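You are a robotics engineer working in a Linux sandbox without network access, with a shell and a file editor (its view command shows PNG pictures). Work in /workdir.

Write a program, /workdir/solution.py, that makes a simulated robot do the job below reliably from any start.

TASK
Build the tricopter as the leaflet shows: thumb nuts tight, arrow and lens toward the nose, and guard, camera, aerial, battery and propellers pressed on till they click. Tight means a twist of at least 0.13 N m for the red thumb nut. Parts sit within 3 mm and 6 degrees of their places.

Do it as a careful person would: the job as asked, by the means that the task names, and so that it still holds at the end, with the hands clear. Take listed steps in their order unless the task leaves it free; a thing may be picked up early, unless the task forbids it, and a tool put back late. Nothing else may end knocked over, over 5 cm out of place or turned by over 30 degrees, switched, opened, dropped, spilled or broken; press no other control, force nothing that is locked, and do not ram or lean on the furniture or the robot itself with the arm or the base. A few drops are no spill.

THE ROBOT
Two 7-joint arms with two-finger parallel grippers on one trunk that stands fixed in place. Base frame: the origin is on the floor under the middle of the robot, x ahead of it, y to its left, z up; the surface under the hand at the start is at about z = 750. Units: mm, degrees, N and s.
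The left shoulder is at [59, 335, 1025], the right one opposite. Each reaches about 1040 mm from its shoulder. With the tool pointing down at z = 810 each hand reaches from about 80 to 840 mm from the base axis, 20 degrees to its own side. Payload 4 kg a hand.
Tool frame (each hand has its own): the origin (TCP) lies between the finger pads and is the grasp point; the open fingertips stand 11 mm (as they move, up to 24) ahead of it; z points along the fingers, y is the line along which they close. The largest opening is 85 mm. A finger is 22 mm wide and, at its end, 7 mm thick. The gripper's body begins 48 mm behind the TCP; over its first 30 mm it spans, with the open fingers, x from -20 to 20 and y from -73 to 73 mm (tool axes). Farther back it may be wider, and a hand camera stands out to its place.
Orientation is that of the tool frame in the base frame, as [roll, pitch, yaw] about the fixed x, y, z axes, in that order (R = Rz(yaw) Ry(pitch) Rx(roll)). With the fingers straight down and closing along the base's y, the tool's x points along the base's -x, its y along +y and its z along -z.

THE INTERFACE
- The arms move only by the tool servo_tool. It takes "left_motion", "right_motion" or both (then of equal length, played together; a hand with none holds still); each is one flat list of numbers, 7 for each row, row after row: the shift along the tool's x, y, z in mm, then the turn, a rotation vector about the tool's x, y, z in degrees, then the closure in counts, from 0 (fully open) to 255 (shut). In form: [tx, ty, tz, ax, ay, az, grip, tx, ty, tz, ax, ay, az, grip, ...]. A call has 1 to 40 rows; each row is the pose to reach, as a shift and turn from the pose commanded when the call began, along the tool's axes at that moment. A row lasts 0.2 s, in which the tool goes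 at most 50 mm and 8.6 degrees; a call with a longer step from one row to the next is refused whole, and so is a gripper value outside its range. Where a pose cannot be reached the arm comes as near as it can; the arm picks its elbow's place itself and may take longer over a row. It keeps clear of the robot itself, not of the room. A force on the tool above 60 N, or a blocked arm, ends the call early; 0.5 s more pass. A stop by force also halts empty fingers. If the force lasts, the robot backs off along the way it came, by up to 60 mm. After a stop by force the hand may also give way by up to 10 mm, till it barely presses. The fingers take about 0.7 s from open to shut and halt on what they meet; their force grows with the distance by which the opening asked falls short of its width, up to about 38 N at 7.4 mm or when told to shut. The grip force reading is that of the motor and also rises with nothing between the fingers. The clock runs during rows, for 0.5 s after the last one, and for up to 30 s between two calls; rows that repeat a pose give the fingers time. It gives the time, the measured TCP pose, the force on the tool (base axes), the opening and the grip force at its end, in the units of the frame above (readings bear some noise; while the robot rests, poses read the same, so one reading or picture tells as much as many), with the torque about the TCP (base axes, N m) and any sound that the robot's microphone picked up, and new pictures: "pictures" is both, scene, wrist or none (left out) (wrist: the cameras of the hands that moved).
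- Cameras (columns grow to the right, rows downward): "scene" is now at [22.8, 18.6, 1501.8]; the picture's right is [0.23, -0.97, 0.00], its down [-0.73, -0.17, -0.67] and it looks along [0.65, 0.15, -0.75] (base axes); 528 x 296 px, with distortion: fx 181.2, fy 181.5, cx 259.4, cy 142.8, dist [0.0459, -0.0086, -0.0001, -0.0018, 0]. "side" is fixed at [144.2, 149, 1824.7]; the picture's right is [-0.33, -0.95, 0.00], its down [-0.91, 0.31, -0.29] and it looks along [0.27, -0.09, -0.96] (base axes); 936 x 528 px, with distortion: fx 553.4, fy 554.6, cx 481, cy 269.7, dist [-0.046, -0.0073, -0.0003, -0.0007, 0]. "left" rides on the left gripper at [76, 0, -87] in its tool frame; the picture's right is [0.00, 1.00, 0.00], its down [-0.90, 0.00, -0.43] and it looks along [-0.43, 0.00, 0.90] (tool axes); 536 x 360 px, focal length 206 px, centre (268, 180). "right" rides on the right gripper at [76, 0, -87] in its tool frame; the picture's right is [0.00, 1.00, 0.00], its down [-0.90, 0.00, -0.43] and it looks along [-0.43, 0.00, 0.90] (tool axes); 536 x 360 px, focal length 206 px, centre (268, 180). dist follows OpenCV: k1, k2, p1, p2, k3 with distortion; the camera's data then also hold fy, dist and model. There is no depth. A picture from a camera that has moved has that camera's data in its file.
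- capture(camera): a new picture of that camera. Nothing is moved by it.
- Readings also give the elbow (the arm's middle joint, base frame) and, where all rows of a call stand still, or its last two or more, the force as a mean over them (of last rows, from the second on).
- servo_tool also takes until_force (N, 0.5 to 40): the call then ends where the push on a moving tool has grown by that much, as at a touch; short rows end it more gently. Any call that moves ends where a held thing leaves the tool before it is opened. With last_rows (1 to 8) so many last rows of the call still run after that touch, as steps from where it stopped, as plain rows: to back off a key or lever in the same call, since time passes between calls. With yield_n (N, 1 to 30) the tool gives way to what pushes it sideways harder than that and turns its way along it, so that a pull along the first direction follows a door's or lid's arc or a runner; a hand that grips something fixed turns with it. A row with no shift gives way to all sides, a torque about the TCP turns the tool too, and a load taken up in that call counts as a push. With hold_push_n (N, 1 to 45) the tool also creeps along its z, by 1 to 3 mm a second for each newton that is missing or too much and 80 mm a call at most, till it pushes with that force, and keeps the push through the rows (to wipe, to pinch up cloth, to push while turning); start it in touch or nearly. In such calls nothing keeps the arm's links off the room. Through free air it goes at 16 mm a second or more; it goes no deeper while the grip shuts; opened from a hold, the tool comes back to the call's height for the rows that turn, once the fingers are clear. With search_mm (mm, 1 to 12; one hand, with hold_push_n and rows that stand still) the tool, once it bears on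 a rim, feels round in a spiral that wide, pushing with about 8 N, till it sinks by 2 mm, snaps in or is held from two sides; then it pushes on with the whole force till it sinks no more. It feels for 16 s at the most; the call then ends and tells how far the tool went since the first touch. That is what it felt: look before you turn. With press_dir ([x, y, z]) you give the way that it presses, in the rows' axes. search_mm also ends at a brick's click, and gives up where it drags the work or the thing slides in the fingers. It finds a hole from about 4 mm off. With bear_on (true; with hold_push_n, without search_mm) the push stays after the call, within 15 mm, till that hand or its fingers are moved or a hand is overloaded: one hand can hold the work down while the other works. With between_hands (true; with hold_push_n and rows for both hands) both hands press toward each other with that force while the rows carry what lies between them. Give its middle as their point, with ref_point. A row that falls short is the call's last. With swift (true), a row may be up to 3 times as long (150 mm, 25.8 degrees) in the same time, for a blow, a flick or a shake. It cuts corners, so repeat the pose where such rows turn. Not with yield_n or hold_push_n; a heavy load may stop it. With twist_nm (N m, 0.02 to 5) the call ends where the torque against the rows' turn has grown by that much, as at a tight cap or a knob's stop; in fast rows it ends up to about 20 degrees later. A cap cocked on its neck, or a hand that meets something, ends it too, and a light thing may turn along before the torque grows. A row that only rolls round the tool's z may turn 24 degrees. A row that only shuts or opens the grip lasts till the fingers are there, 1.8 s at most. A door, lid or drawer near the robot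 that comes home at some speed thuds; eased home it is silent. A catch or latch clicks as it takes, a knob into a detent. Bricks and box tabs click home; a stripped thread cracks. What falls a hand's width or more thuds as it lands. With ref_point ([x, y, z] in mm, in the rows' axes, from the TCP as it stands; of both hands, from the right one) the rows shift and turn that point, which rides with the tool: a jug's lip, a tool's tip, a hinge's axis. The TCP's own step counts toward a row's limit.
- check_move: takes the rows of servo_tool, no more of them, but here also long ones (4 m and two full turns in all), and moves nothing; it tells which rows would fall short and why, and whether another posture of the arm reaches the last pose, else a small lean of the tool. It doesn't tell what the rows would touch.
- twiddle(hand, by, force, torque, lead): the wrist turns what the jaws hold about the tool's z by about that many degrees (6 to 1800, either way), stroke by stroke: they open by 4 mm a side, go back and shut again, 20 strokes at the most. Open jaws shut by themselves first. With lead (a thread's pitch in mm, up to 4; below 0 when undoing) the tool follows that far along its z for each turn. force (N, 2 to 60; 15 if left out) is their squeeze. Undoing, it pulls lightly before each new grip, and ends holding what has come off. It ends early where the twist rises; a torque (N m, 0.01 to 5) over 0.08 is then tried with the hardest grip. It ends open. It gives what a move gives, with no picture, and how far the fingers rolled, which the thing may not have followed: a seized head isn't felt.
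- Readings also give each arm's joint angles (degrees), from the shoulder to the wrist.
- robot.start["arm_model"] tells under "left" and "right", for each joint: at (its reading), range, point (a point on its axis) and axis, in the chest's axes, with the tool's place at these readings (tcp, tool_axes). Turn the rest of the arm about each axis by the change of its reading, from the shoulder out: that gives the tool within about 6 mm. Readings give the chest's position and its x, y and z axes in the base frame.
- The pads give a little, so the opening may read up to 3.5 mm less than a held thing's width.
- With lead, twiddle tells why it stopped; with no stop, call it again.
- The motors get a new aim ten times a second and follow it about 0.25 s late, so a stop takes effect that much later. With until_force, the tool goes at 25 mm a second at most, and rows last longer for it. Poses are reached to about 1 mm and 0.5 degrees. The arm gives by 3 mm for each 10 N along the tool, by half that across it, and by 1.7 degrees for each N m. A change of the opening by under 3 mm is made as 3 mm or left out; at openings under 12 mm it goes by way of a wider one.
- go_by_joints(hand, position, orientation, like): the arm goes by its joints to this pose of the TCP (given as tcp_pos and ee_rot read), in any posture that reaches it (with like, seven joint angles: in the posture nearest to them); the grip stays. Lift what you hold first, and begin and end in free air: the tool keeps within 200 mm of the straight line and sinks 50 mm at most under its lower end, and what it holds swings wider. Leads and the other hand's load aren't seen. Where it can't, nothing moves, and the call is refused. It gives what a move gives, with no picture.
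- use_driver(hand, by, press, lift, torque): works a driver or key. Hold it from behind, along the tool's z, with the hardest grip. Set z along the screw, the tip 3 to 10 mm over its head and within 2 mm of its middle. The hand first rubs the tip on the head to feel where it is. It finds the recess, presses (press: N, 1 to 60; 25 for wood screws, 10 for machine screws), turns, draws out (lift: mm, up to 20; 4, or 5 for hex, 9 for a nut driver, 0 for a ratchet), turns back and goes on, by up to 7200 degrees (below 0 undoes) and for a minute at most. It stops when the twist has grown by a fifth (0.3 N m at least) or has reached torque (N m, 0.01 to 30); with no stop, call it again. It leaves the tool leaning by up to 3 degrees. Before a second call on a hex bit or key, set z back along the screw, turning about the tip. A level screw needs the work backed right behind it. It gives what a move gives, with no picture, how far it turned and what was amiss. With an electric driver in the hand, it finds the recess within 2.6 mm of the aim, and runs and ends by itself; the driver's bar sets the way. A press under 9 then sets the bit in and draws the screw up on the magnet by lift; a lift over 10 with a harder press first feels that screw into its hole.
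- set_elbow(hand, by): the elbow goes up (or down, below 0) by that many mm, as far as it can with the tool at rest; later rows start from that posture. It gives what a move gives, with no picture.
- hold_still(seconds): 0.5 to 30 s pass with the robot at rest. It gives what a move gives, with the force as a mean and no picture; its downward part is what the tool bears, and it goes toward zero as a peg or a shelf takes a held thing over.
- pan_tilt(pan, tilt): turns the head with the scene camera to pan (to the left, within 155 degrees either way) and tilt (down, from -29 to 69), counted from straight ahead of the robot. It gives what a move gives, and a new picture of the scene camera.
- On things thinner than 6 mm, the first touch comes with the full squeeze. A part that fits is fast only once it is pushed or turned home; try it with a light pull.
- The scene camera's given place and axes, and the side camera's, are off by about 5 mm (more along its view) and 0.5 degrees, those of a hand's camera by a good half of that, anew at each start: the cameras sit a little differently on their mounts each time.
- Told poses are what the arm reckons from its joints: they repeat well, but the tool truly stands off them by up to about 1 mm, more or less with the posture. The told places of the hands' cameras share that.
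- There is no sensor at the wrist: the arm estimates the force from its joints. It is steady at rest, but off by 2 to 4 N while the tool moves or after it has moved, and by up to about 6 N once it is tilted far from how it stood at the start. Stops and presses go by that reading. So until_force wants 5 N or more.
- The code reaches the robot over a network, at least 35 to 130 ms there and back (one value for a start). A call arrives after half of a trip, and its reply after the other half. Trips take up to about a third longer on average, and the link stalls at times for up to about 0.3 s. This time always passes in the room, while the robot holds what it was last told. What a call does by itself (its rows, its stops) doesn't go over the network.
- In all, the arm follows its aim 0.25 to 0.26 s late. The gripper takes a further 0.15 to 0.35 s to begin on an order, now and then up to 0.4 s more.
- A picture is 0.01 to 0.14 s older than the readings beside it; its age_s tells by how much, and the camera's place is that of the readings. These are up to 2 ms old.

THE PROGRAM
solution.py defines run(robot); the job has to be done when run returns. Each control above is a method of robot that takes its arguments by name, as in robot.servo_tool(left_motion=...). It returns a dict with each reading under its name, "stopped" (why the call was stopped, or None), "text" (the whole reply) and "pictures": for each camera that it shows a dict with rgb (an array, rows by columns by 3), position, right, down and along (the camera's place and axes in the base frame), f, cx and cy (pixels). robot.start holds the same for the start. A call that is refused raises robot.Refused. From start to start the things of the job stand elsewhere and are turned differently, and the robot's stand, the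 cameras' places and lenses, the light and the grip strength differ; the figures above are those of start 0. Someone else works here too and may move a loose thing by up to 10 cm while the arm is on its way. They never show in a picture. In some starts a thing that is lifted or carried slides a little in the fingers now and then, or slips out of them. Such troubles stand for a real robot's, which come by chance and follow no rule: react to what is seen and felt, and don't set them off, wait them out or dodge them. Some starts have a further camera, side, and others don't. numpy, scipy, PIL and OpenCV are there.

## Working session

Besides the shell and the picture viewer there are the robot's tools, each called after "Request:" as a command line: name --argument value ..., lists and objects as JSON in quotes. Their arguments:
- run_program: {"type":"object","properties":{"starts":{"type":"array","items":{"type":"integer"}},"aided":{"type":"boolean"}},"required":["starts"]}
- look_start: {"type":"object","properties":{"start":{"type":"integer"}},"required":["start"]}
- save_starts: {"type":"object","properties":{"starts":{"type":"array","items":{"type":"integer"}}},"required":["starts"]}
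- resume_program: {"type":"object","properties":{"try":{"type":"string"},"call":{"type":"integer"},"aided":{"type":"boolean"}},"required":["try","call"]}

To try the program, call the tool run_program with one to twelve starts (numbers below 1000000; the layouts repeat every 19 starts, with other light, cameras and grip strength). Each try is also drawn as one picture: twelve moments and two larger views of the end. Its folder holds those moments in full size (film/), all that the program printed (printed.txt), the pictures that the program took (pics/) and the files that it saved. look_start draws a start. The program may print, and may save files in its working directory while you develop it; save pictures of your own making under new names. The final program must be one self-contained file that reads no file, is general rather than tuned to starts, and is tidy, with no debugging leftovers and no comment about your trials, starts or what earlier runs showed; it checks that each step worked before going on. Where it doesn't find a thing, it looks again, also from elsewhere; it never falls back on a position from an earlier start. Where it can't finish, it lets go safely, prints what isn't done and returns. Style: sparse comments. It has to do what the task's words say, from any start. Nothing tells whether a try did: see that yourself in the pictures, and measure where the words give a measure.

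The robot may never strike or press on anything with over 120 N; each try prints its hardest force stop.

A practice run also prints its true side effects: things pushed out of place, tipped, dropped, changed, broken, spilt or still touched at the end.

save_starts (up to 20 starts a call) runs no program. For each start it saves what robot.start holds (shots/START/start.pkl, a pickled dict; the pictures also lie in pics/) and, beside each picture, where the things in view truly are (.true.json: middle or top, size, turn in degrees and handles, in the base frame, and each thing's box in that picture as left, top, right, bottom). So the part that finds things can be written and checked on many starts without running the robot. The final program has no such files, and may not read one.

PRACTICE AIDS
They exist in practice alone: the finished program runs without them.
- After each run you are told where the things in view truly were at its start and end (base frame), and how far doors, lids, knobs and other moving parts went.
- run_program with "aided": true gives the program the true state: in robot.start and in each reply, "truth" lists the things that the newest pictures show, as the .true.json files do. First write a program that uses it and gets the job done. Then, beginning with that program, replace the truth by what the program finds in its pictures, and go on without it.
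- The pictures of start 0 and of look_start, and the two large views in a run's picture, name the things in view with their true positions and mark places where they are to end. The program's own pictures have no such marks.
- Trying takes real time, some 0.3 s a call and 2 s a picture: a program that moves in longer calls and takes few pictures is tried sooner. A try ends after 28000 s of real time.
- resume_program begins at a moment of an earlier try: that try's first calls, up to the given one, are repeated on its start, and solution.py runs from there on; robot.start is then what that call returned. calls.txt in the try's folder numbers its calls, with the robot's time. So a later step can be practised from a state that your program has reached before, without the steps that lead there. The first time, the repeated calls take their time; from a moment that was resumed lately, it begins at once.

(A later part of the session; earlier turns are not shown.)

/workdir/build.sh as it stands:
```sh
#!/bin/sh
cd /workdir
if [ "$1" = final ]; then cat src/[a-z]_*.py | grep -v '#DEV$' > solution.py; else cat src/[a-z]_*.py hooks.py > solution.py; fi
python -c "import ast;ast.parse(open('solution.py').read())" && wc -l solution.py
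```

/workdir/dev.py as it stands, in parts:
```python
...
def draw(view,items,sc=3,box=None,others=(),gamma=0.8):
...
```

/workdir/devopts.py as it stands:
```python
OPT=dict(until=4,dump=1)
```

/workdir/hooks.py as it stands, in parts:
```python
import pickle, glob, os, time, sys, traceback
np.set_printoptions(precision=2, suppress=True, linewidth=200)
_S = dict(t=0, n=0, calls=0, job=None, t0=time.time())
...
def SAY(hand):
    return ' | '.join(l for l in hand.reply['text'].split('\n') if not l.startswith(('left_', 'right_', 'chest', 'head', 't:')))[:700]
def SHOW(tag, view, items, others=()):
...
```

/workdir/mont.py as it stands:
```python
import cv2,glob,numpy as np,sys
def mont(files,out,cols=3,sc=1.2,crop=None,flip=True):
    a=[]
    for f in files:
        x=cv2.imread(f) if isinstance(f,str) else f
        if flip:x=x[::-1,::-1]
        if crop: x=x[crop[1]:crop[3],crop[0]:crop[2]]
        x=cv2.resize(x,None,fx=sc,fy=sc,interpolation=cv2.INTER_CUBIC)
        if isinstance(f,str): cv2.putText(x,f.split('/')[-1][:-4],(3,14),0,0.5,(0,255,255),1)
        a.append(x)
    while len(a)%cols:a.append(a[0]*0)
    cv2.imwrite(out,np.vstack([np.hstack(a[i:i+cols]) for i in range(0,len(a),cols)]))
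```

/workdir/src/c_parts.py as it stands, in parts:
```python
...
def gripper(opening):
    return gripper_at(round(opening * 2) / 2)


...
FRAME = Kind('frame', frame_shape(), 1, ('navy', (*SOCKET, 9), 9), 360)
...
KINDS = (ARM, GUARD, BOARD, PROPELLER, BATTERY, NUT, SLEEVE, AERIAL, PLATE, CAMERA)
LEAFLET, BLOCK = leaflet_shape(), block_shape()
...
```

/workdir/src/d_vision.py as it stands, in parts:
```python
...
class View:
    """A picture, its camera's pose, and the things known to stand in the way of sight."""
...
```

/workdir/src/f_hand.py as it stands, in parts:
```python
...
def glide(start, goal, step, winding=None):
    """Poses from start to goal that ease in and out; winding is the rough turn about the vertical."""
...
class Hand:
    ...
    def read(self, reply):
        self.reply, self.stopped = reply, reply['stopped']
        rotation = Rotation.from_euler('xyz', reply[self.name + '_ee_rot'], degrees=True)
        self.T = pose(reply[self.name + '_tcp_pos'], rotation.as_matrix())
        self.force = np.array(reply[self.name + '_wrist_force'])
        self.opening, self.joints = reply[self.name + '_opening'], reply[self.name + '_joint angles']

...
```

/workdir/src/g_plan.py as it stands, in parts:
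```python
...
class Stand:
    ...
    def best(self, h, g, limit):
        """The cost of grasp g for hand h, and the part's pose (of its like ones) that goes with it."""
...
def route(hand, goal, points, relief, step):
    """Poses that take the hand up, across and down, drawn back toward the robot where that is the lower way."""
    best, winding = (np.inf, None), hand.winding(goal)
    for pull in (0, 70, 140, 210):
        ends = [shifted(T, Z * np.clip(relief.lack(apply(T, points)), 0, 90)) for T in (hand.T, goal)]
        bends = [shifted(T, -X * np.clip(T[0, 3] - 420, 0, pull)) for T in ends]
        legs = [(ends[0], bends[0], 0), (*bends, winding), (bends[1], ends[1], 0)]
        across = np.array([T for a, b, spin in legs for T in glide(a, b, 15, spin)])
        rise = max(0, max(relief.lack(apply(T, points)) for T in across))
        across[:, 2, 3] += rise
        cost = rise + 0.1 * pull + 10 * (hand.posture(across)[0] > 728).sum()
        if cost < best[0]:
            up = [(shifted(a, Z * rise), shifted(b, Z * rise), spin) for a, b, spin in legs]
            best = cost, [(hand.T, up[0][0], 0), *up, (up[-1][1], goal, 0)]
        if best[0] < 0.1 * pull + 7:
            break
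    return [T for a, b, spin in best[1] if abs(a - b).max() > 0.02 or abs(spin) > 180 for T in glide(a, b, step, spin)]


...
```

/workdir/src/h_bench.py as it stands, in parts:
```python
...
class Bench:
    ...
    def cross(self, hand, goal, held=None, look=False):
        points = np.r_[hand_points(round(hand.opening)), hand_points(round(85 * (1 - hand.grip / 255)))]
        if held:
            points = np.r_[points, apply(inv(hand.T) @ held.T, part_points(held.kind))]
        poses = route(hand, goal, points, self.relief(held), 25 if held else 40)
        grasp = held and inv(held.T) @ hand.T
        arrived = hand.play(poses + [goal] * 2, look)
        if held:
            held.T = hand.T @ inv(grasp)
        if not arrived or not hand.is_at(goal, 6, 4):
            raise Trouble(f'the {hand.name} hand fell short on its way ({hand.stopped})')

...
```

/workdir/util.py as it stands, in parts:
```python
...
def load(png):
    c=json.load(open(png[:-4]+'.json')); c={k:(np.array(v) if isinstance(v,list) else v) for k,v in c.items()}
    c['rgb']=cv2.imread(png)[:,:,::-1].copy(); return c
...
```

View /tmp/a.png

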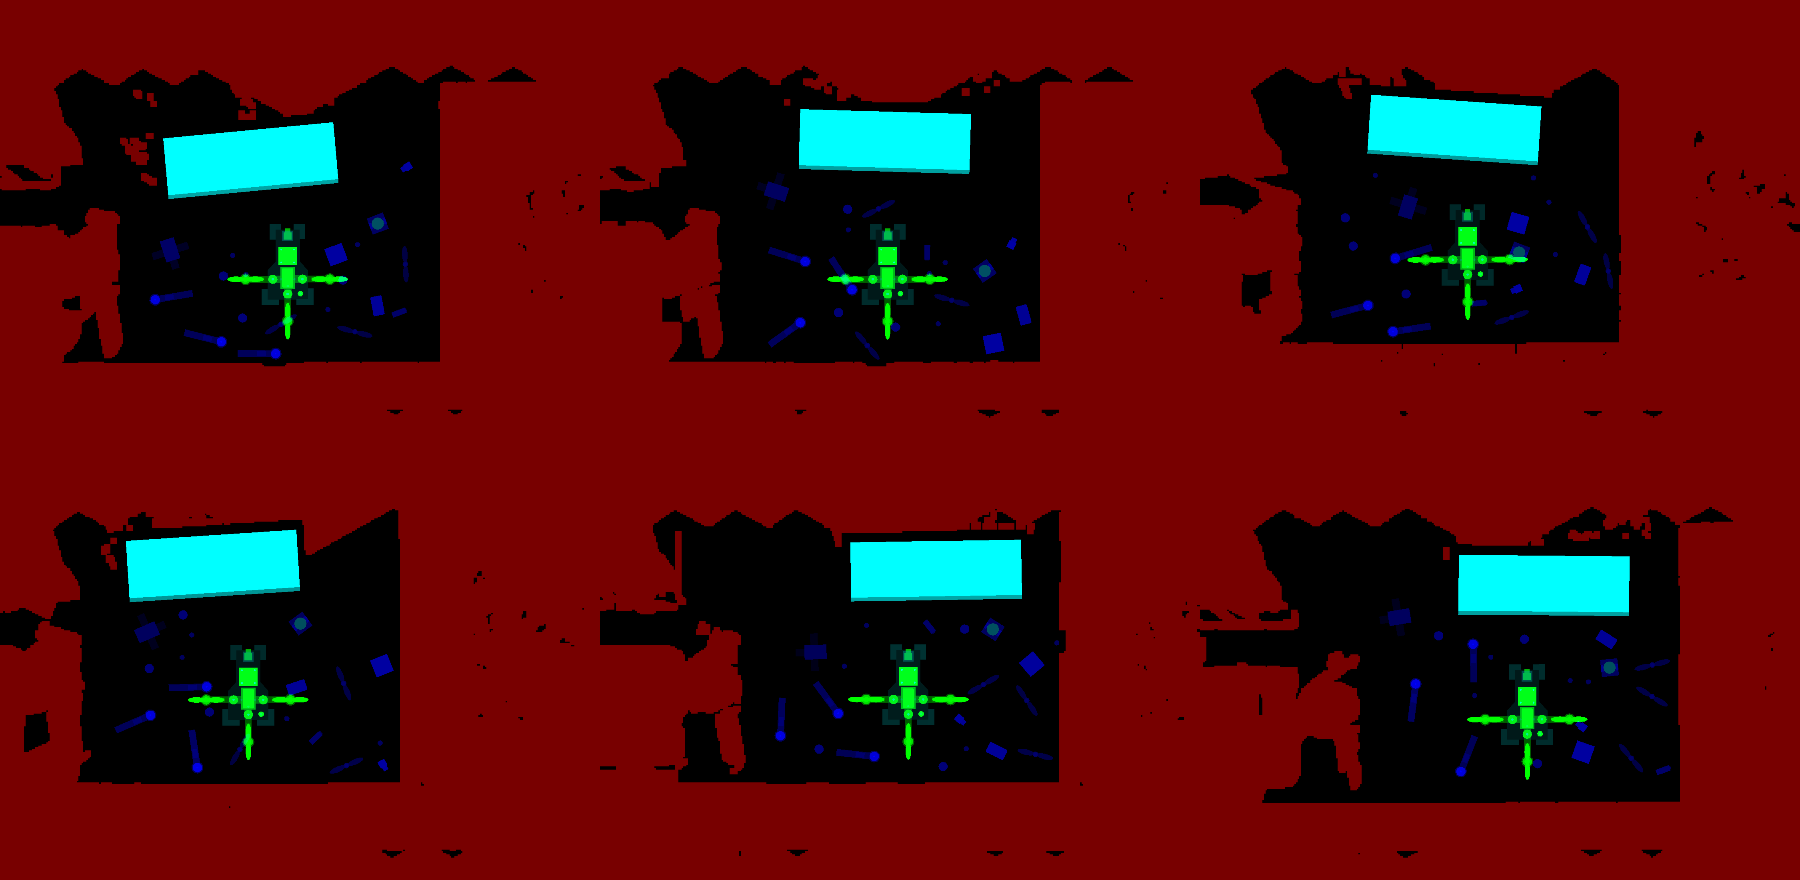

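Request:
run_program --starts '[17]'

```text
start 17: the program ran to its end; ended at 179 s after 54 calls; force stops 0; side effects: none; picture: runs/007_start17/film.png
truly, at the start (base frame, mm): motor arm middle [500.0, 298.0, 768.0], turned 177.0 degrees; motor arm middle [413.0, 104.0, 768.0], turned -96.0 degrees; motor arm middle [548.0, 179.0, 768.0], turned -144.0 degrees; clamp plate middle [669.0, 223.0, 756.0], turned -178.0 degrees; damper sleeve middle [736.0, 84.0, 756.0], turned 116.0 degrees; damper sleeve middle [634.0, 140.0, 756.0], turned 38.0 degrees; damper sleeve middle [692.0, -391.0, 756.0], turned -9.0 degrees; damper sleeve middle [428.0, -167.0, 756.0], turned -69.0 degrees; flight board middle [725.0, -232.0, 764.0], turned -122.0 degrees; red thumb nut middle [383.0, -110.0, 757.0], turned 171.0 degrees; red thumb nut middle [426.0, 203.0, 757.0], turned -54.0 degrees; red thumb nut middle [727.0, -161.0, 757.0], turned -22.0 degrees; board guard middle [639.0, -330.0, 760.0], turned -139.0 degrees; small camera middle [499.0, -153.0, 760.0], turned 139.0 degrees; flight battery middle [422.0, -243.0, 759.0], turned 154.0 degrees; stub aerial middle [731.0, -74.0, 756.0], turned -143.0 degrees
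truly, at the end (base frame, mm): motor arm middle [552.0, -85.0, 768.0], turned -90.0 degrees; motor arm middle [487.0, -20.0, 768.0], turned -180.0 degrees; motor arm middle [552.0, 45.0, 768.0], turned 90.0 degrees; clamp plate middle [544.0, -21.0, 768.0], turned -90.0 degrees; damper sleeve middle [736.0, 84.0, 756.0], turned 116.0 degrees; damper sleeve middle [634.0, 140.0, 756.0], turned 38.0 degrees; damper sleeve middle [692.0, -391.0, 756.0], turned -9.0 degrees; damper sleeve middle [428.0, -167.0, 756.0], turned -69.0 degrees; flight board middle [725.0, -232.0, 764.0], turned -122.0 degrees; red thumb nut middle [383.0, -110.0, 757.0], turned 171.0 degrees; red thumb nut middle [426.0, 203.0, 757.0], turned -54.0 degrees; red thumb nut middle [727.0, -161.0, 757.0], turned -22.0 degrees; board guard middle [639.0, -330.0, 760.0], turned -139.0 degrees; small camera middle [499.0, -153.0, 760.0], turned 139.0 degrees; flight battery middle [422.0, -243.0, 759.0], turned 154.0 degrees; stub aerial middle [731.0, -74.0, 756.0], turned -143.0 degrees
```

```bash
cd /workdir && cat runs/007_start17/log.txt; tail -32 runs/007_start17/replies.txt; tail -5 runs/007_start17/calls.txt | cut -c1-200; cat > vm.py <<'E'
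import sys,glob
from mont import mont
import cv2
d=glob.glob(f'runs/{sys.argv[1]}*')[0];a,b=int(sys.argv[2]),int(sys.argv[3]);tags=sys.argv[4:]
f=[x for x in sorted(glob.glob(d+'/v*.jpg')) if a<=int(x.split('/v')[-1].split('_')[1])<=b and (not tags or x[:-4].split('_')[-1] in tags)]
mont([cv2.imread(x) for x in f[:16]],'/tmp/a.png',4 if len(f)>6 else min(3,len(f)),0.75 if len(f)>6 else 1,flip=False)
E
python vm.py 007 0 99 pick frame seated
```

```text
[8 23s] CHECKPOINT 0 real 72
[8 23s] fetch motor arm left cost 1.5 tip [75.  0.  2.] at [600.42 216.76 750.2 ]
[10 58s] relocate motor arm [np.float64(0.79)] moved [0.19 0.65 0.01] -0.0 z 750.21
[12 62s]  down: err [ 0.12 -0.4  -0.07] f [-2.2  0.7  1.8]
[13 63s]  shut: op 16.0 of 16 err [ 0.22 -0.4   0.03] f [-2.1  0.6  1.8] 34.1
[13 63s]  hold 0.78 shift [-0.22 -0.49 -0.1 ] turn [-0.08  0.09  0.09] sd [0.2  0.14 0.19 0.26 0.15 0.1 ] op 16.0
[15 72s]  hold 0.58 shift [ 0.02 -0.08 -0.31] turn [-0.05 -0.16  0.08] sd [0.26 0.17 0.26 0.4  0.2  0.12] op 16.0
[15 72s]  frame 0.68 56 [551.16 -20.31 749.99] [-0.02  0.01 -0.3 ] [0.64 0.84 0.53 0.19 0.2  0.49]
[15 72s]  off [-0.72 -0.46 -1.18] [0.39 0.25 0.05]
[16 74s]  hold 0.6 shift [ 0.03 -0.06 -0.14] turn [-0.05 -0.06  0.04] sd [0.25 0.17 0.27 0.39 0.2  0.12] op 16.0
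[16 74s]  frame 0.71 72 [551.16 -20.66 750.09] [-0.01 -0.   -0.07] [0.63 0.76 0.51 0.19 0.2  0.41]
[16 74s]  off [0.08 0.28 0.01] [-0.04  0.34  0.28]
[18 79s]  insert left motor arm err [0.57 0.1  0.43] [-3.   0.8  5.2] None left joints allow a turn about the tool's z of: [330.0, -90.0]
[20 83s]  seated 0.42 [ 0.22 -0.76  0.25] [ 0.02 -0.32  0.11] [0.22 0.44 0.81 0.42 0.75 0.19]
[20 83s] CHECKPOINT 1 real 134
[20 83s] fetch motor arm left cost 1.4 tip [66.  0.  3.] at [565.13 293.45 750.2 ]
[21 88s] relocate motor arm [np.float64(0.76)] moved [0.32 0.82 0.02] -0.1 z 750.22
[23 92s]  down: err [-0.26 -0.23  0.36] f [-2.2  1.1  1.6]
[24 93s]  shut: op 16.0 of 16 err [-0.36 -0.43  0.26] f [-1.7  1.   1.4] 33.8
[24 93s]  hold 0.69 shift [-0.53  0.34 -0.08] turn [ 0.02 -0.12 -0.03] sd [0.15 0.16 0.26 0.29 0.18 0.18] op 16.0
[25 100s]  hold 0.7 shift [-0.11  0.14  0.01] turn [-0.02 -0.01  0.07] sd [0.24 0.15 0.73 0.47 0.45 0.17] op 16.0
[25 100s]  frame 0.89 287 [551.6  -19.91 750.76] [ 0.11 -0.02 -0.15] [0.1  0.08 0.2  0.16 0.12 0.07]
[25 100s]  off [ 0.05 -0.04 -1.16] [ 0.4   0.13 -0.11]
[26 101s]  hold 0.76 shift [0.   0.09 0.03] turn [-0.03 -0.04  0.1 ] sd [0.23 0.14 0.71 0.46 0.44 0.17] op 16.0
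[26 101s]  frame 0.92 289 [551.62 -20.13 750.92] [ 0.13 -0.03 -0.12] [0.09 0.08 0.19 0.16 0.12 0.07]
[26 101s]  off [ 0.25 -0.08  0.05] [-0.06  0.23  0.02]
[28 107s]  insert right motor arm err [-0.02 -0.03 -0.37] [-0.9  0.1  3.3] None left joints allow a turn about the tool's z of: [330.0, -70.0]
[30 110s]  seated 0.39 [0.05 0.42 0.87] [-0.13  1.05 -0.17] [0.21 0.5  1.55 0.86 1.04 0.19]
[30 110s] CHECKPOINT 2 real 169
[30 110s] fetch motor arm right cost 1.8 tip [75.  0.  3.] at [419.63 168.59 749.73]
[33 124s] relocate motor arm [np.float64(0.48), np.float64(0.49), np.float64(0.41)] moved [2.5  0.01 0.11] -0.3 z 749.84
[35 130s]  down: err [-0.3  -0.09  0.13] f [ 0.3 -1.  -0.7]
[36 131s]  shut: op 16.0 of 16 err [-0.3  -0.09  0.13] f [ 0.1 -1.  -0.7] 33.6
[36 131s]  hold 0.48 shift [-0.27 -0.14 -0.14] turn [-0.01 -0.2   0.08] sd [0.2  0.17 0.27 0.29 0.22 0.18] op 16.0
[37 135s]  hold 0.56 shift [ 0.5  -0.1  -0.09] turn [ 0.06 -0.36  0.11] sd [0.3  0.18 0.88 0.47 0.56 0.21] op 16.0
[37 135s]  frame 0.49 73 [552.59 -20.84 750.38] [-0.01 -0.01 -0.16] [0.19 0.2  0.38 0.2  0.19 0.33]
[37 135s]  off [ 0.98 -0.49 -1.66] [ 0.22 -0.33 -0.09]
[38 137s]  hold 0.61 shift [-0.71 -0.03 -0.01] turn [ 0.08  0.69 -0.03] sd [0.25 0.17 0.89 0.48 0.61 0.2 ] op 16.0
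[38 137s]  frame 0.49 78 [552.89 -20.87 750.38] [-0.   -0.01 -0.24] [0.18 0.18 0.34 0.2  0.19 0.34]
[38 137s]  off [ 0.74 -0.39  1.69] [-0.35  0.47  0.3 ]
[41 144s]  insert tail motor arm err [-0.79  0.17 -0.39] [-2.9  0.1  2.9] None right joints allow a turn about the tool's z of: [180.0, -260.0]
[43 148s]  seated 0.63 [ 0.48 -0.6   0.88] [-0.3   1.29  0.4 ] [0.61 0.3  1.72 1.26 0.98 0.27]
[43 148s] CHECKPOINT 3 real 211
[43 148s] CHECKPOINT 3 real 211
[43 148s] fetch clamp plate left cost 1.5 tip [0. 0. 5.] at [669.06 217.13 749.87]
[45 157s] relocate clamp plate [np.float64(0.86), np.float64(0.86), np.float64(0.6)] moved [-0.28 -2.8  -0.03] -0.0 z 749.85
[47 162s]  down: err [-0.18  0.57  0.5 ] f [-1.4  0.6  1.1]
[48 164s]  shut: op 34.8 of 35.2 err [0.42 0.57 0.8 ] f [-1.8 -0.1  1. ] 33.8
[48 164s]  hold 0.82 shift [-0.91 -0.25 -0.24] turn [-0.04 -0.13  0.17] sd [0.17 0.07 0.21 0.22 0.21 0.14] op 34.8
[49 170s]  hold 0.78 shift [ 0.36 -0.06 -0.54] turn [-0.03  0.02  0.01] sd [0.19 0.07 0.28 0.26 0.28 0.14] op 34.8
[49 170s]  frame 0.91 170 [551.78 -20.68 750.6 ] [ 0.03 -0.05 -0.03] [0.13 0.12 0.35 0.18 0.18 0.11]
[49 170s]  off [-1.13  1.01  0.25] [0.11 0.01 0.41]
[50 171s]  hold 0.74 shift [ 0.12 -0.01 -0.18] turn [ 0.01  0.14 -0.02] sd [0.19 0.08 0.28 0.26 0.28 0.14] op 34.8
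[50 171s]  frame 0.94 165 [551.87 -20.7  750.6 ] [ 0.03 -0.06 -0.03] [0.12 0.12 0.35 0.18 0.18 0.11]
[50 171s]  off [-0.41 -0.19 -0.83] [ 0.1   0.15 -0.1 ]
[52 176s]  insert clamp plate err [ 0.07 -0.26  0.2 ] [-2.1  1.2  2. ] None left joints allow a turn about the tool's z of: [240.0, -170.0]
[54 179s]  seated 0.81 [ 0.26 -0.67  0.38] [0.24 0.03 0.03] [0.22 0.1  0.4  0.42 0.44 0.2 ]
[54 179s] CHECKPOINT 4 real 250
right_mean force: [0.69, -0.34, -1.7]
right_wrist_torque: [0.04, 0.13, 0.06]
right_opening: 20.8
right_gripper_force: 0.1
right_joint angles: [-44.3, 19.5, -43.0, 107.9, 15.5, 58.6, 114.9]
right_elbow: [152.8, -429.9, 1423.0]
left joints allow a turn about the tool's z of: [240.0, -170.0]
chest position: [-0.0, -0.1, 1024.7]
chest axes: [[1.0, 0.0, 0.0], [0.0, 1.0, 0.0], [0.0, 0.0, 1.0]]
head pan, tilt: [-8.5, 54.2]
== 54 servo_tool {'left_motion': 8, 'pictures': 'wrist'} 
t: 179.4
left_tcp_pos: [552.1, -20.9, 830.6]
left_ee_rot: [-180.0, -0.4, 0.1]
left_wrist_force: [-1.7, -1.0, -1.3]
left_wrist_torque: [0.16, -0.34, -0.28]
left_opening: 40.0
left_gripper_force: 0.0
left_joint angles: [42.9, 51.2, 15.3, 68.1, -13.2, 62.0, -27.0]
left_elbow: [304.9, 109.9, 1287.0]
right_tcp_pos: [419.7, -399.2, 950.6]
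right_ee_rot: [-180.0, -0.1, 120.1]
right_wrist_force: [0.7, -0.4, -1.7]
right_wrist_torque: [0.04, 0.13, 0.05]
right_opening: 20.8
right_gripper_force: 0.1
right_joint angles: [-44.3, 19.5, -43.0, 107.9, 15.5, 58.6, 114.9]
right_elbow: [152.8, -429.9, 1423.0]
left joints allow a turn about the tool's z of: [240.0, -170.0]
chest position: [-0.0, -0.1, 1024.7]
chest axes: [[1.0, 0.0, 0.0], [0.0, 1.0, 0.0], [0.0, 0.0, 1.0]]
head pan, tilt: [-8.5, 54.2]
50 171.2 s servo_tool
51 173.0 s servo_tool
52 176.0 s servo_tool
53 177.2 s servo_tool
54 179.4 s servo_tool
```

View /tmp/a.png

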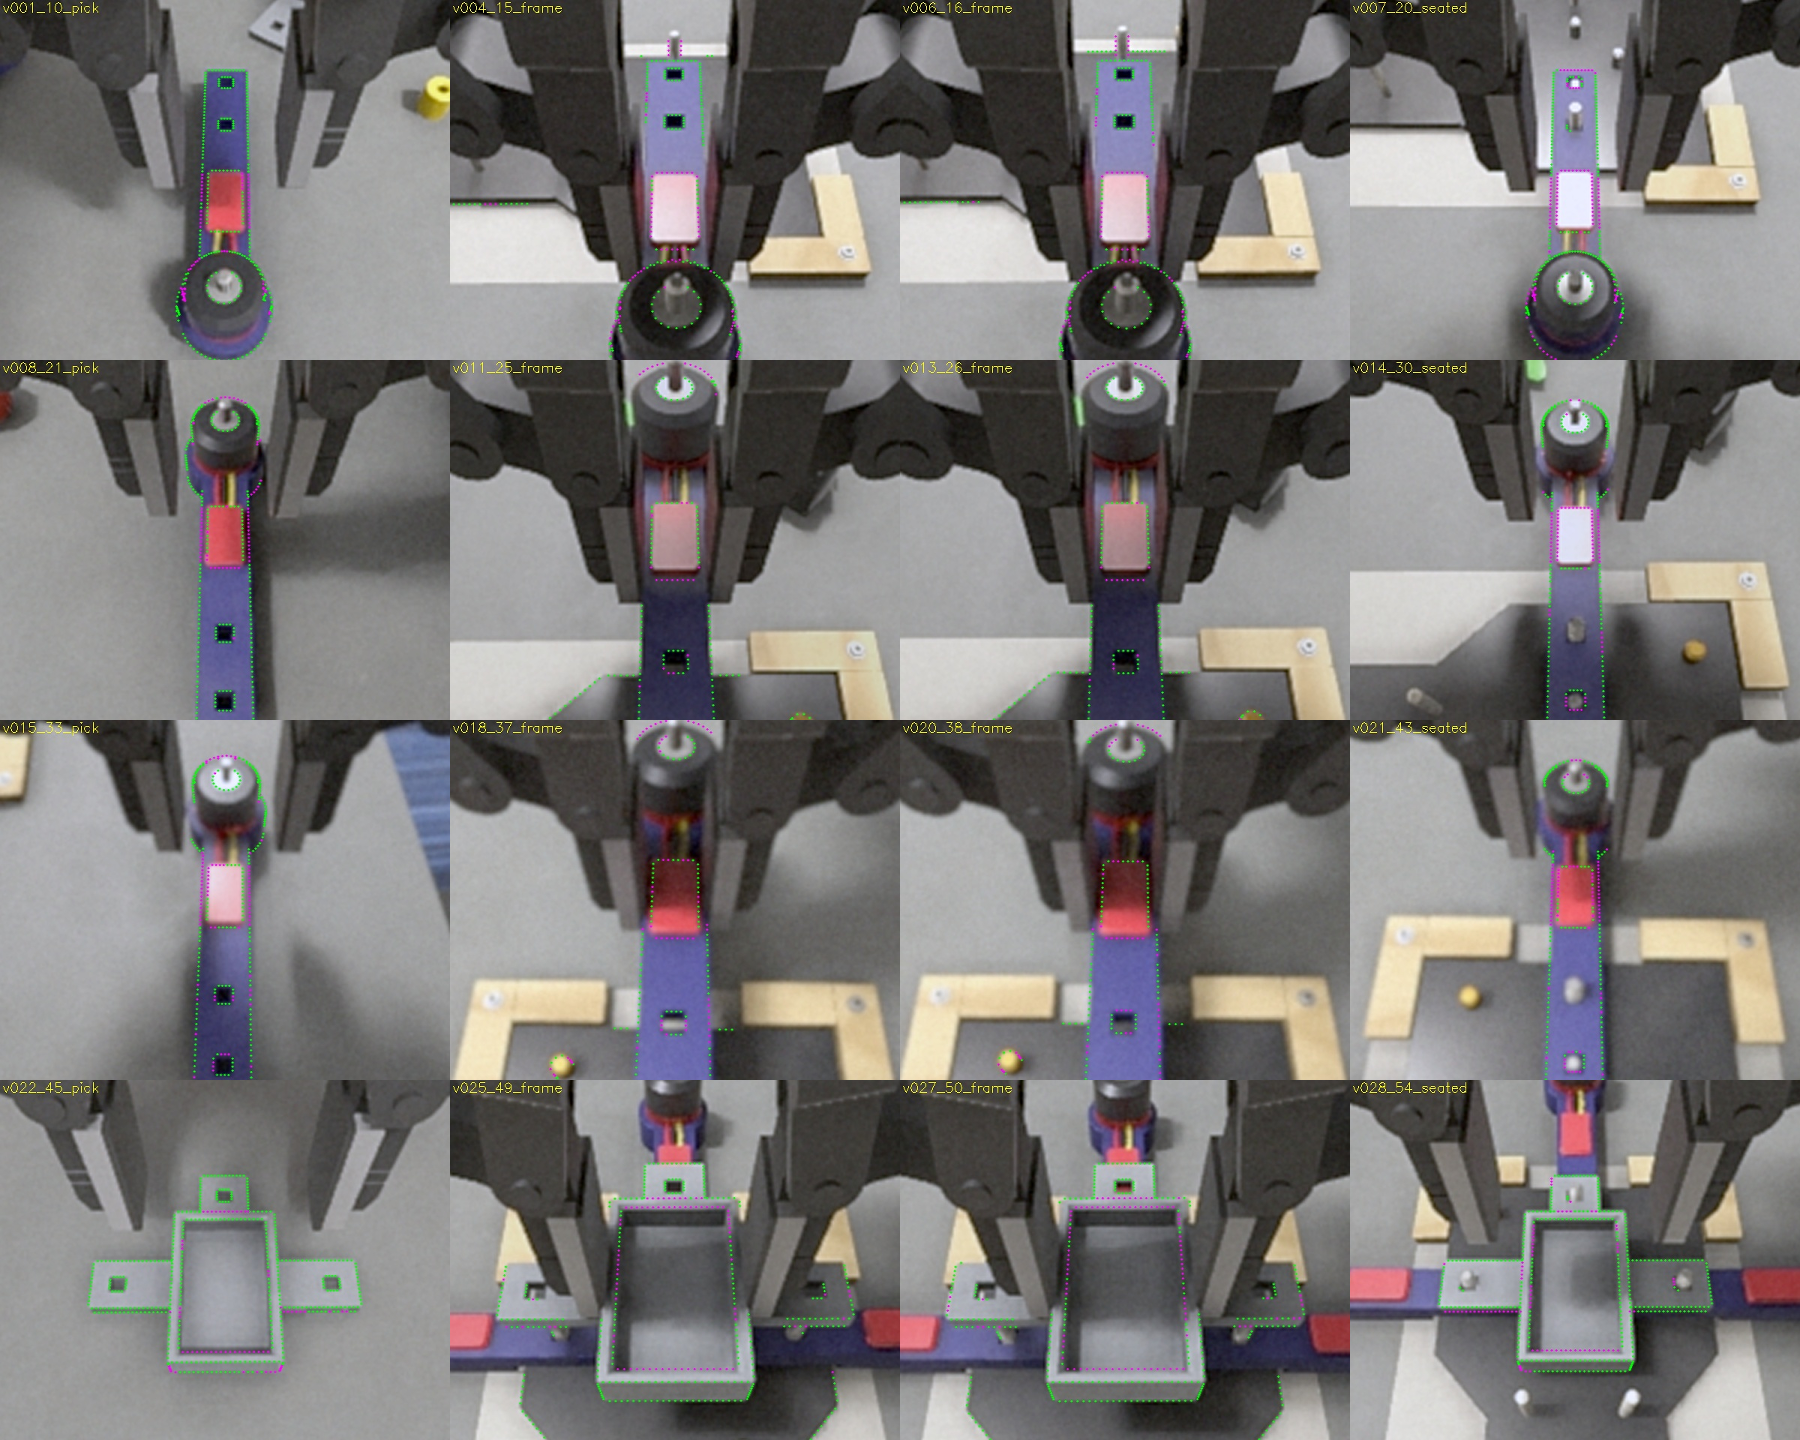

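```bash
cd /workdir && python - <<'E'
p='src/g_plan.py';s=open(p).read()
s=s.replace('''            best = cost, [(hand.T, up[0][0], 0), *up, (up[-1][1], goal, 0)]''','''            best = cost, [(hand.T, up[0][0], 0), *up]''')
s=s.replace('''    return [T for a, b, spin in best[1] if abs(a - b).max() > 0.02 or abs(spin) > 180 for T in glide(a, b, step, spin)]''','''    poses = [T for a, b, spin in best[1] if abs(a - b).max() > 0.02 or abs(spin) > 180 for T in glide(a, b, step, spin)]
    return poses + glide(best[1][-1][1], goal, 12)''')
open(p,'w').write(s)
p='src/h_bench.py';s=open(p).read()
s=s.replace("poses + [goal] * 2, look","poses + [goal] * (1 + 3 * look), look")
open(p,'w').write(s)
p='hooks.py';s=open(p).read()
s=s.replace("if not l.startswith(('left_', 'right_', 'chest', 'head', 't:'))","if not l.startswith(('left_', 'right_', 'chest', 'head', 't:', 'left joints', 'right joints'))")
s=s.replace("np.set_printoptions(precision=2,","np.set_printoptions(legacy='1.25', precision=2,")
open(p,'w').write(s)
E
echo "OPT=dict(until=5,dump=1,call=54);OPT['from']='007_start17'" > devopts.py; ./build.sh
```

```text
1581 solution.py
```

Request:
resume_program --try "007_start17" --call 54

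```text
start 17: the program ran to its end; ended at 385 s after 15 calls; force stops 0; side effects: none; picture: runs/008_start17/film.png
truly, at the start (base frame, mm): motor arm middle [500.0, 298.0, 768.0], turned 177.0 degrees; motor arm middle [413.0, 104.0, 768.0], turned -96.0 degrees; motor arm middle [548.0, 179.0, 768.0], turned -144.0 degrees; clamp plate middle [669.0, 223.0, 756.0], turned -178.0 degrees; damper sleeve middle [736.0, 84.0, 756.0], turned 116.0 degrees; damper sleeve middle [634.0, 140.0, 756.0], turned 38.0 degrees; damper sleeve middle [692.0, -391.0, 756.0], turned -9.0 degrees; damper sleeve middle [428.0, -167.0, 756.0], turned -69.0 degrees; flight board middle [725.0, -232.0, 764.0], turned -122.0 degrees; red thumb nut middle [383.0, -110.0, 757.0], turned 171.0 degrees; red thumb nut middle [426.0, 203.0, 757.0], turned -54.0 degrees; red thumb nut middle [727.0, -161.0, 757.0], turned -22.0 degrees; board guard middle [639.0, -330.0, 760.0], turned -139.0 degrees; small camera middle [499.0, -153.0, 760.0], turned 139.0 degrees; flight battery middle [422.0, -243.0, 759.0], turned 154.0 degrees; stub aerial middle [731.0, -74.0, 756.0], turned -143.0 degrees
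truly, at the end (base frame, mm): motor arm middle [552.0, -85.0, 768.0], turned -89.0 degrees; motor arm middle [486.0, -20.0, 768.0], turned 180.0 degrees; motor arm middle [551.0, 45.0, 768.0], turned 91.0 degrees; clamp plate middle [543.0, -21.0, 768.0], turned -90.0 degrees; damper sleeve middle [736.0, 84.0, 756.0], turned 116.0 degrees; damper sleeve middle [634.0, 140.0, 756.0], turned 38.0 degrees; damper sleeve middle [692.0, -391.0, 756.0], turned -9.0 degrees; damper sleeve middle [428.0, -167.0, 756.0], turned -69.0 degrees; flight board middle [725.0, -232.0, 764.0], turned -122.0 degrees; red thumb nut middle [383.0, -110.0, 757.0], turned 171.0 degrees; red thumb nut middle [551.0, 16.0, 773.0], turned -29.0 degrees; red thumb nut middle [727.0, -161.0, 757.0], turned -22.0 degrees; board guard middle [639.0, -330.0, 760.0], turned -139.0 degrees; small camera middle [499.0, -153.0, 760.0], turned 139.0 degrees; flight battery middle [422.0, -243.0, 759.0], turned 154.0 degrees; stub aerial middle [731.0, -74.0, 756.0], turned -143.0 degrees
```

```bash
cd /workdir && cat runs/008_start17/log.txt; grep -A14 twiddle runs/008_start17/replies.txt | grep -v '^right\|elbow' | head -60; python vm.py 008 0 99
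```

```text
[54 179s] resumed /workdir/runs/007_start17/state_179.4_0_0.pkl 179.4
[54 179s] CHECKPOINT 4 real 168
[54 179s] CHECKPOINT 4 real 168
[54 179s] CHECKPOINT 4 real 168
[54 179s] fetch thumb nut right cost 1.9 tip [ 0.  0. 10.] at [426.77 201.98 749.93]
[56 192s] relocate thumb nut [0.56, 0.55] moved [ 0.73  1.06 -0.04] -1.1 z 749.88
[58 196s]  down: err [-0.   -0.45 -0.41] f [-0.5 -0.4 -0.2]
[59 197s]  shut: op 22.8 of 22.5 err [-0.   -0.45 -0.21] f [-0.5 -0.4  0. ] 33.8
[59 197s]  hold 0.79 shift [-0.34  0.02  0.01] turn [-0.  0.  0.] sd [0.3  0.21 0.29 0.3  0.3  0.5 ] op 22.8
[60 202s]  hold 0.3 shift [-0.9   0.03 -0.2 ] turn [ 0.01  0.66 -0.  ] sd [0.65 0.23 0.92 0.49 2.39 0.5 ] op 22.8
[60 202s]  frame 0.54 176 [552.78 -20.16 750.07] [-0.02 -0.01 -0.88] [0.39 0.42 0.51 0.2  0.18 0.22]
[60 202s]  off [ 2.2   2.23 -0.64] [-0.87  0.19 -0.64]
[61 204s]  hold 0.28 shift [ 0.07 -0.01  0.04] turn [-0.01  0.01  0.  ] sd [0.65 0.23 0.92 0.49 2.41 0.5 ] op 22.8
[61 204s]  frame 0.54 168 [552.88 -20.4  750.11] [-0.03 -0.   -0.89] [0.38 0.4  0.5  0.19 0.18 0.22]
[61 204s]  off [ 0.22 -0.02  0.94] [ 0.14  0.02 -0.12]
[63 208s]  insert left thumb nut err [-1.06 -0.39  5.26] [-3.  -0.8  0.5] stopped in row 9 (right hand): the force on the tool changed by as much as was asked; the commanded pose now lies on the row's line, as far along as the tool got stopped in row 9 (right hand): the force on the tool changed by as much as was asked; the commanded pose now lies on the row's line, as far along as the tool got
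[64 217s]  search err [-2.66 -0.29  5.16] [ 0.2 -0.5 -0.2] stopped in row 8 (right hand): it sank and bears again, or is held from two sides; the commanded pose is now the measured one the right tool went since the first touch: [-1.3, 0.1, -0.4] | stopped in row 8 (right hand): it sank and bears again, or is held from two sides; the commanded pose is now the measured one
[65 266s]  twiddle err [-2.56 -1.69  3.26] [-0.9 -1.6 -1.3] None 34.5 fingers rolled: 720.0 | strokes: 5
[66 324s]  twiddle err [-1.86  0.11  2.16] [-1.1  0.6 -1.4] None 34.5 fingers rolled: 720.0 | strokes: 5
[67 382s]  twiddle err [-0.66 -1.79  1.26] [-0.6 -0.1 -1.6] None 34.5 fingers rolled: 720.0 | strokes: 5
[69 385s]  seated 0.51 [ 0.26 -0.74 -1.47] [0.55 0.13 0.01] [0.4  0.81 1.56 1.91 1.74 2.  ]
[69 385s] CHECKPOINT 5 real 493
== 65 twiddle {'hand': 'right', 'by': 720, 'force': 15, 'torque': 0.2, 'lead': 1.5} 
t: 266.0
left_tcp_pos: [420.2, 399.4, 950.5]
left_ee_rot: [-179.9, 0.0, -119.9]
left_wrist_force: [-1.5, -0.4, 0.0]
left_mean force: [-1.44, -0.33, 0.08]
left_wrist_torque: [0.1, -0.15, -0.03]
left_opening: 40.0
left_gripper_force: 0.1
left_joint angles: [-24.9, 15.3, -17.1, 108.5, 5.3, 56.9, 125.4]
--
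== 66 twiddle {'hand': 'right', 'by': 720, 'force': 15, 'torque': 0.2, 'lead': 1.5} 
t: 324.2
left_tcp_pos: [420.2, 399.4, 950.5]
left_ee_rot: [-179.9, 0.0, -119.9]
left_wrist_force: [-1.6, -1.0, -0.1]
left_mean force: [-1.67, -1.01, -0.04]
left_wrist_torque: [0.13, -0.2, -0.09]
left_opening: 40.0
left_gripper_force: 0.1
left_joint angles: [-24.9, 15.3, -17.1, 108.5, 5.3, 56.9, 125.4]
--
== 67 twiddle {'hand': 'right', 'by': 720, 'force': 15, 'torque': 0.2, 'lead': 1.5} 
t: 382.1
left_tcp_pos: [420.2, 399.4, 950.5]
left_ee_rot: [-179.9, 0.0, -119.9]
left_wrist_force: [-2.1, -0.4, -0.5]
left_mean force: [-2.07, -0.35, -0.46]
left_wrist_torque: [0.01, -0.32, -0.16]
left_opening: 40.0
left_gripper_force: 0.0
left_joint angles: [-24.9, 15.3, -17.2, 108.5, 5.3, 56.9, 125.4]
```

View /tmp/a.png

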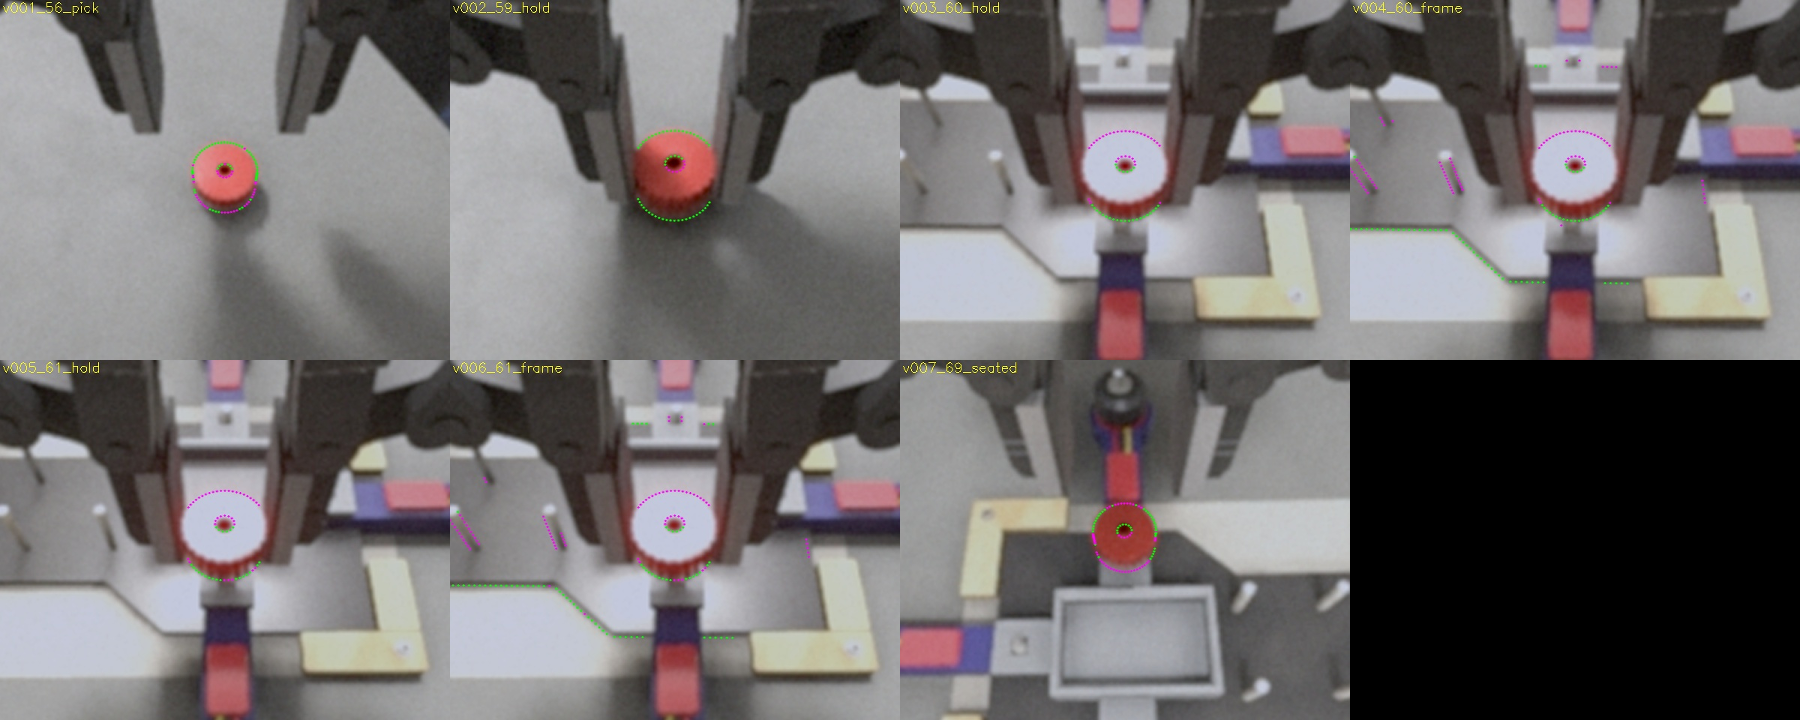

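```bash
cd /workdir && cat >> dev.py <<'E'
def _shape(n):
    if isinstance(n,float):return gripper(n)
    return {'leaflet':LEAFLET,'block':BLOCK,**{k.name:k.shape for k in (FRAME,*KINDS)}}[n]
def dump(run,n):
    f=glob.glob(f'/workdir/runs/{run}*/v{n:03d}_*.pkl')[0];d=pickle.load(open(f,'rb'))
    v=View(np.zeros((360,536,3)),d['camera'],d['lens'],[(_shape(s),T,m) for s,T,m in d['blockers']]);v.rgb=np.float32(d['rgb'])
    return v,[(_shape(s),T) for s,T in d['items']],[(_shape(s),T,m) for s,T,m in d['others']]
def LOG(*a):pass
def SHOW(*a):pass
E
cat > t12.py <<'E'
exec(open('dev.py').read())
v,it,ot=dump('008',4)
im=draw(v,[it[0]],3,None,ot+[(*it[1],1)])[::-1,::-1];cv2.imwrite('/tmp/a.png',im)
E
python t12.py
```

```text
(no output)
```

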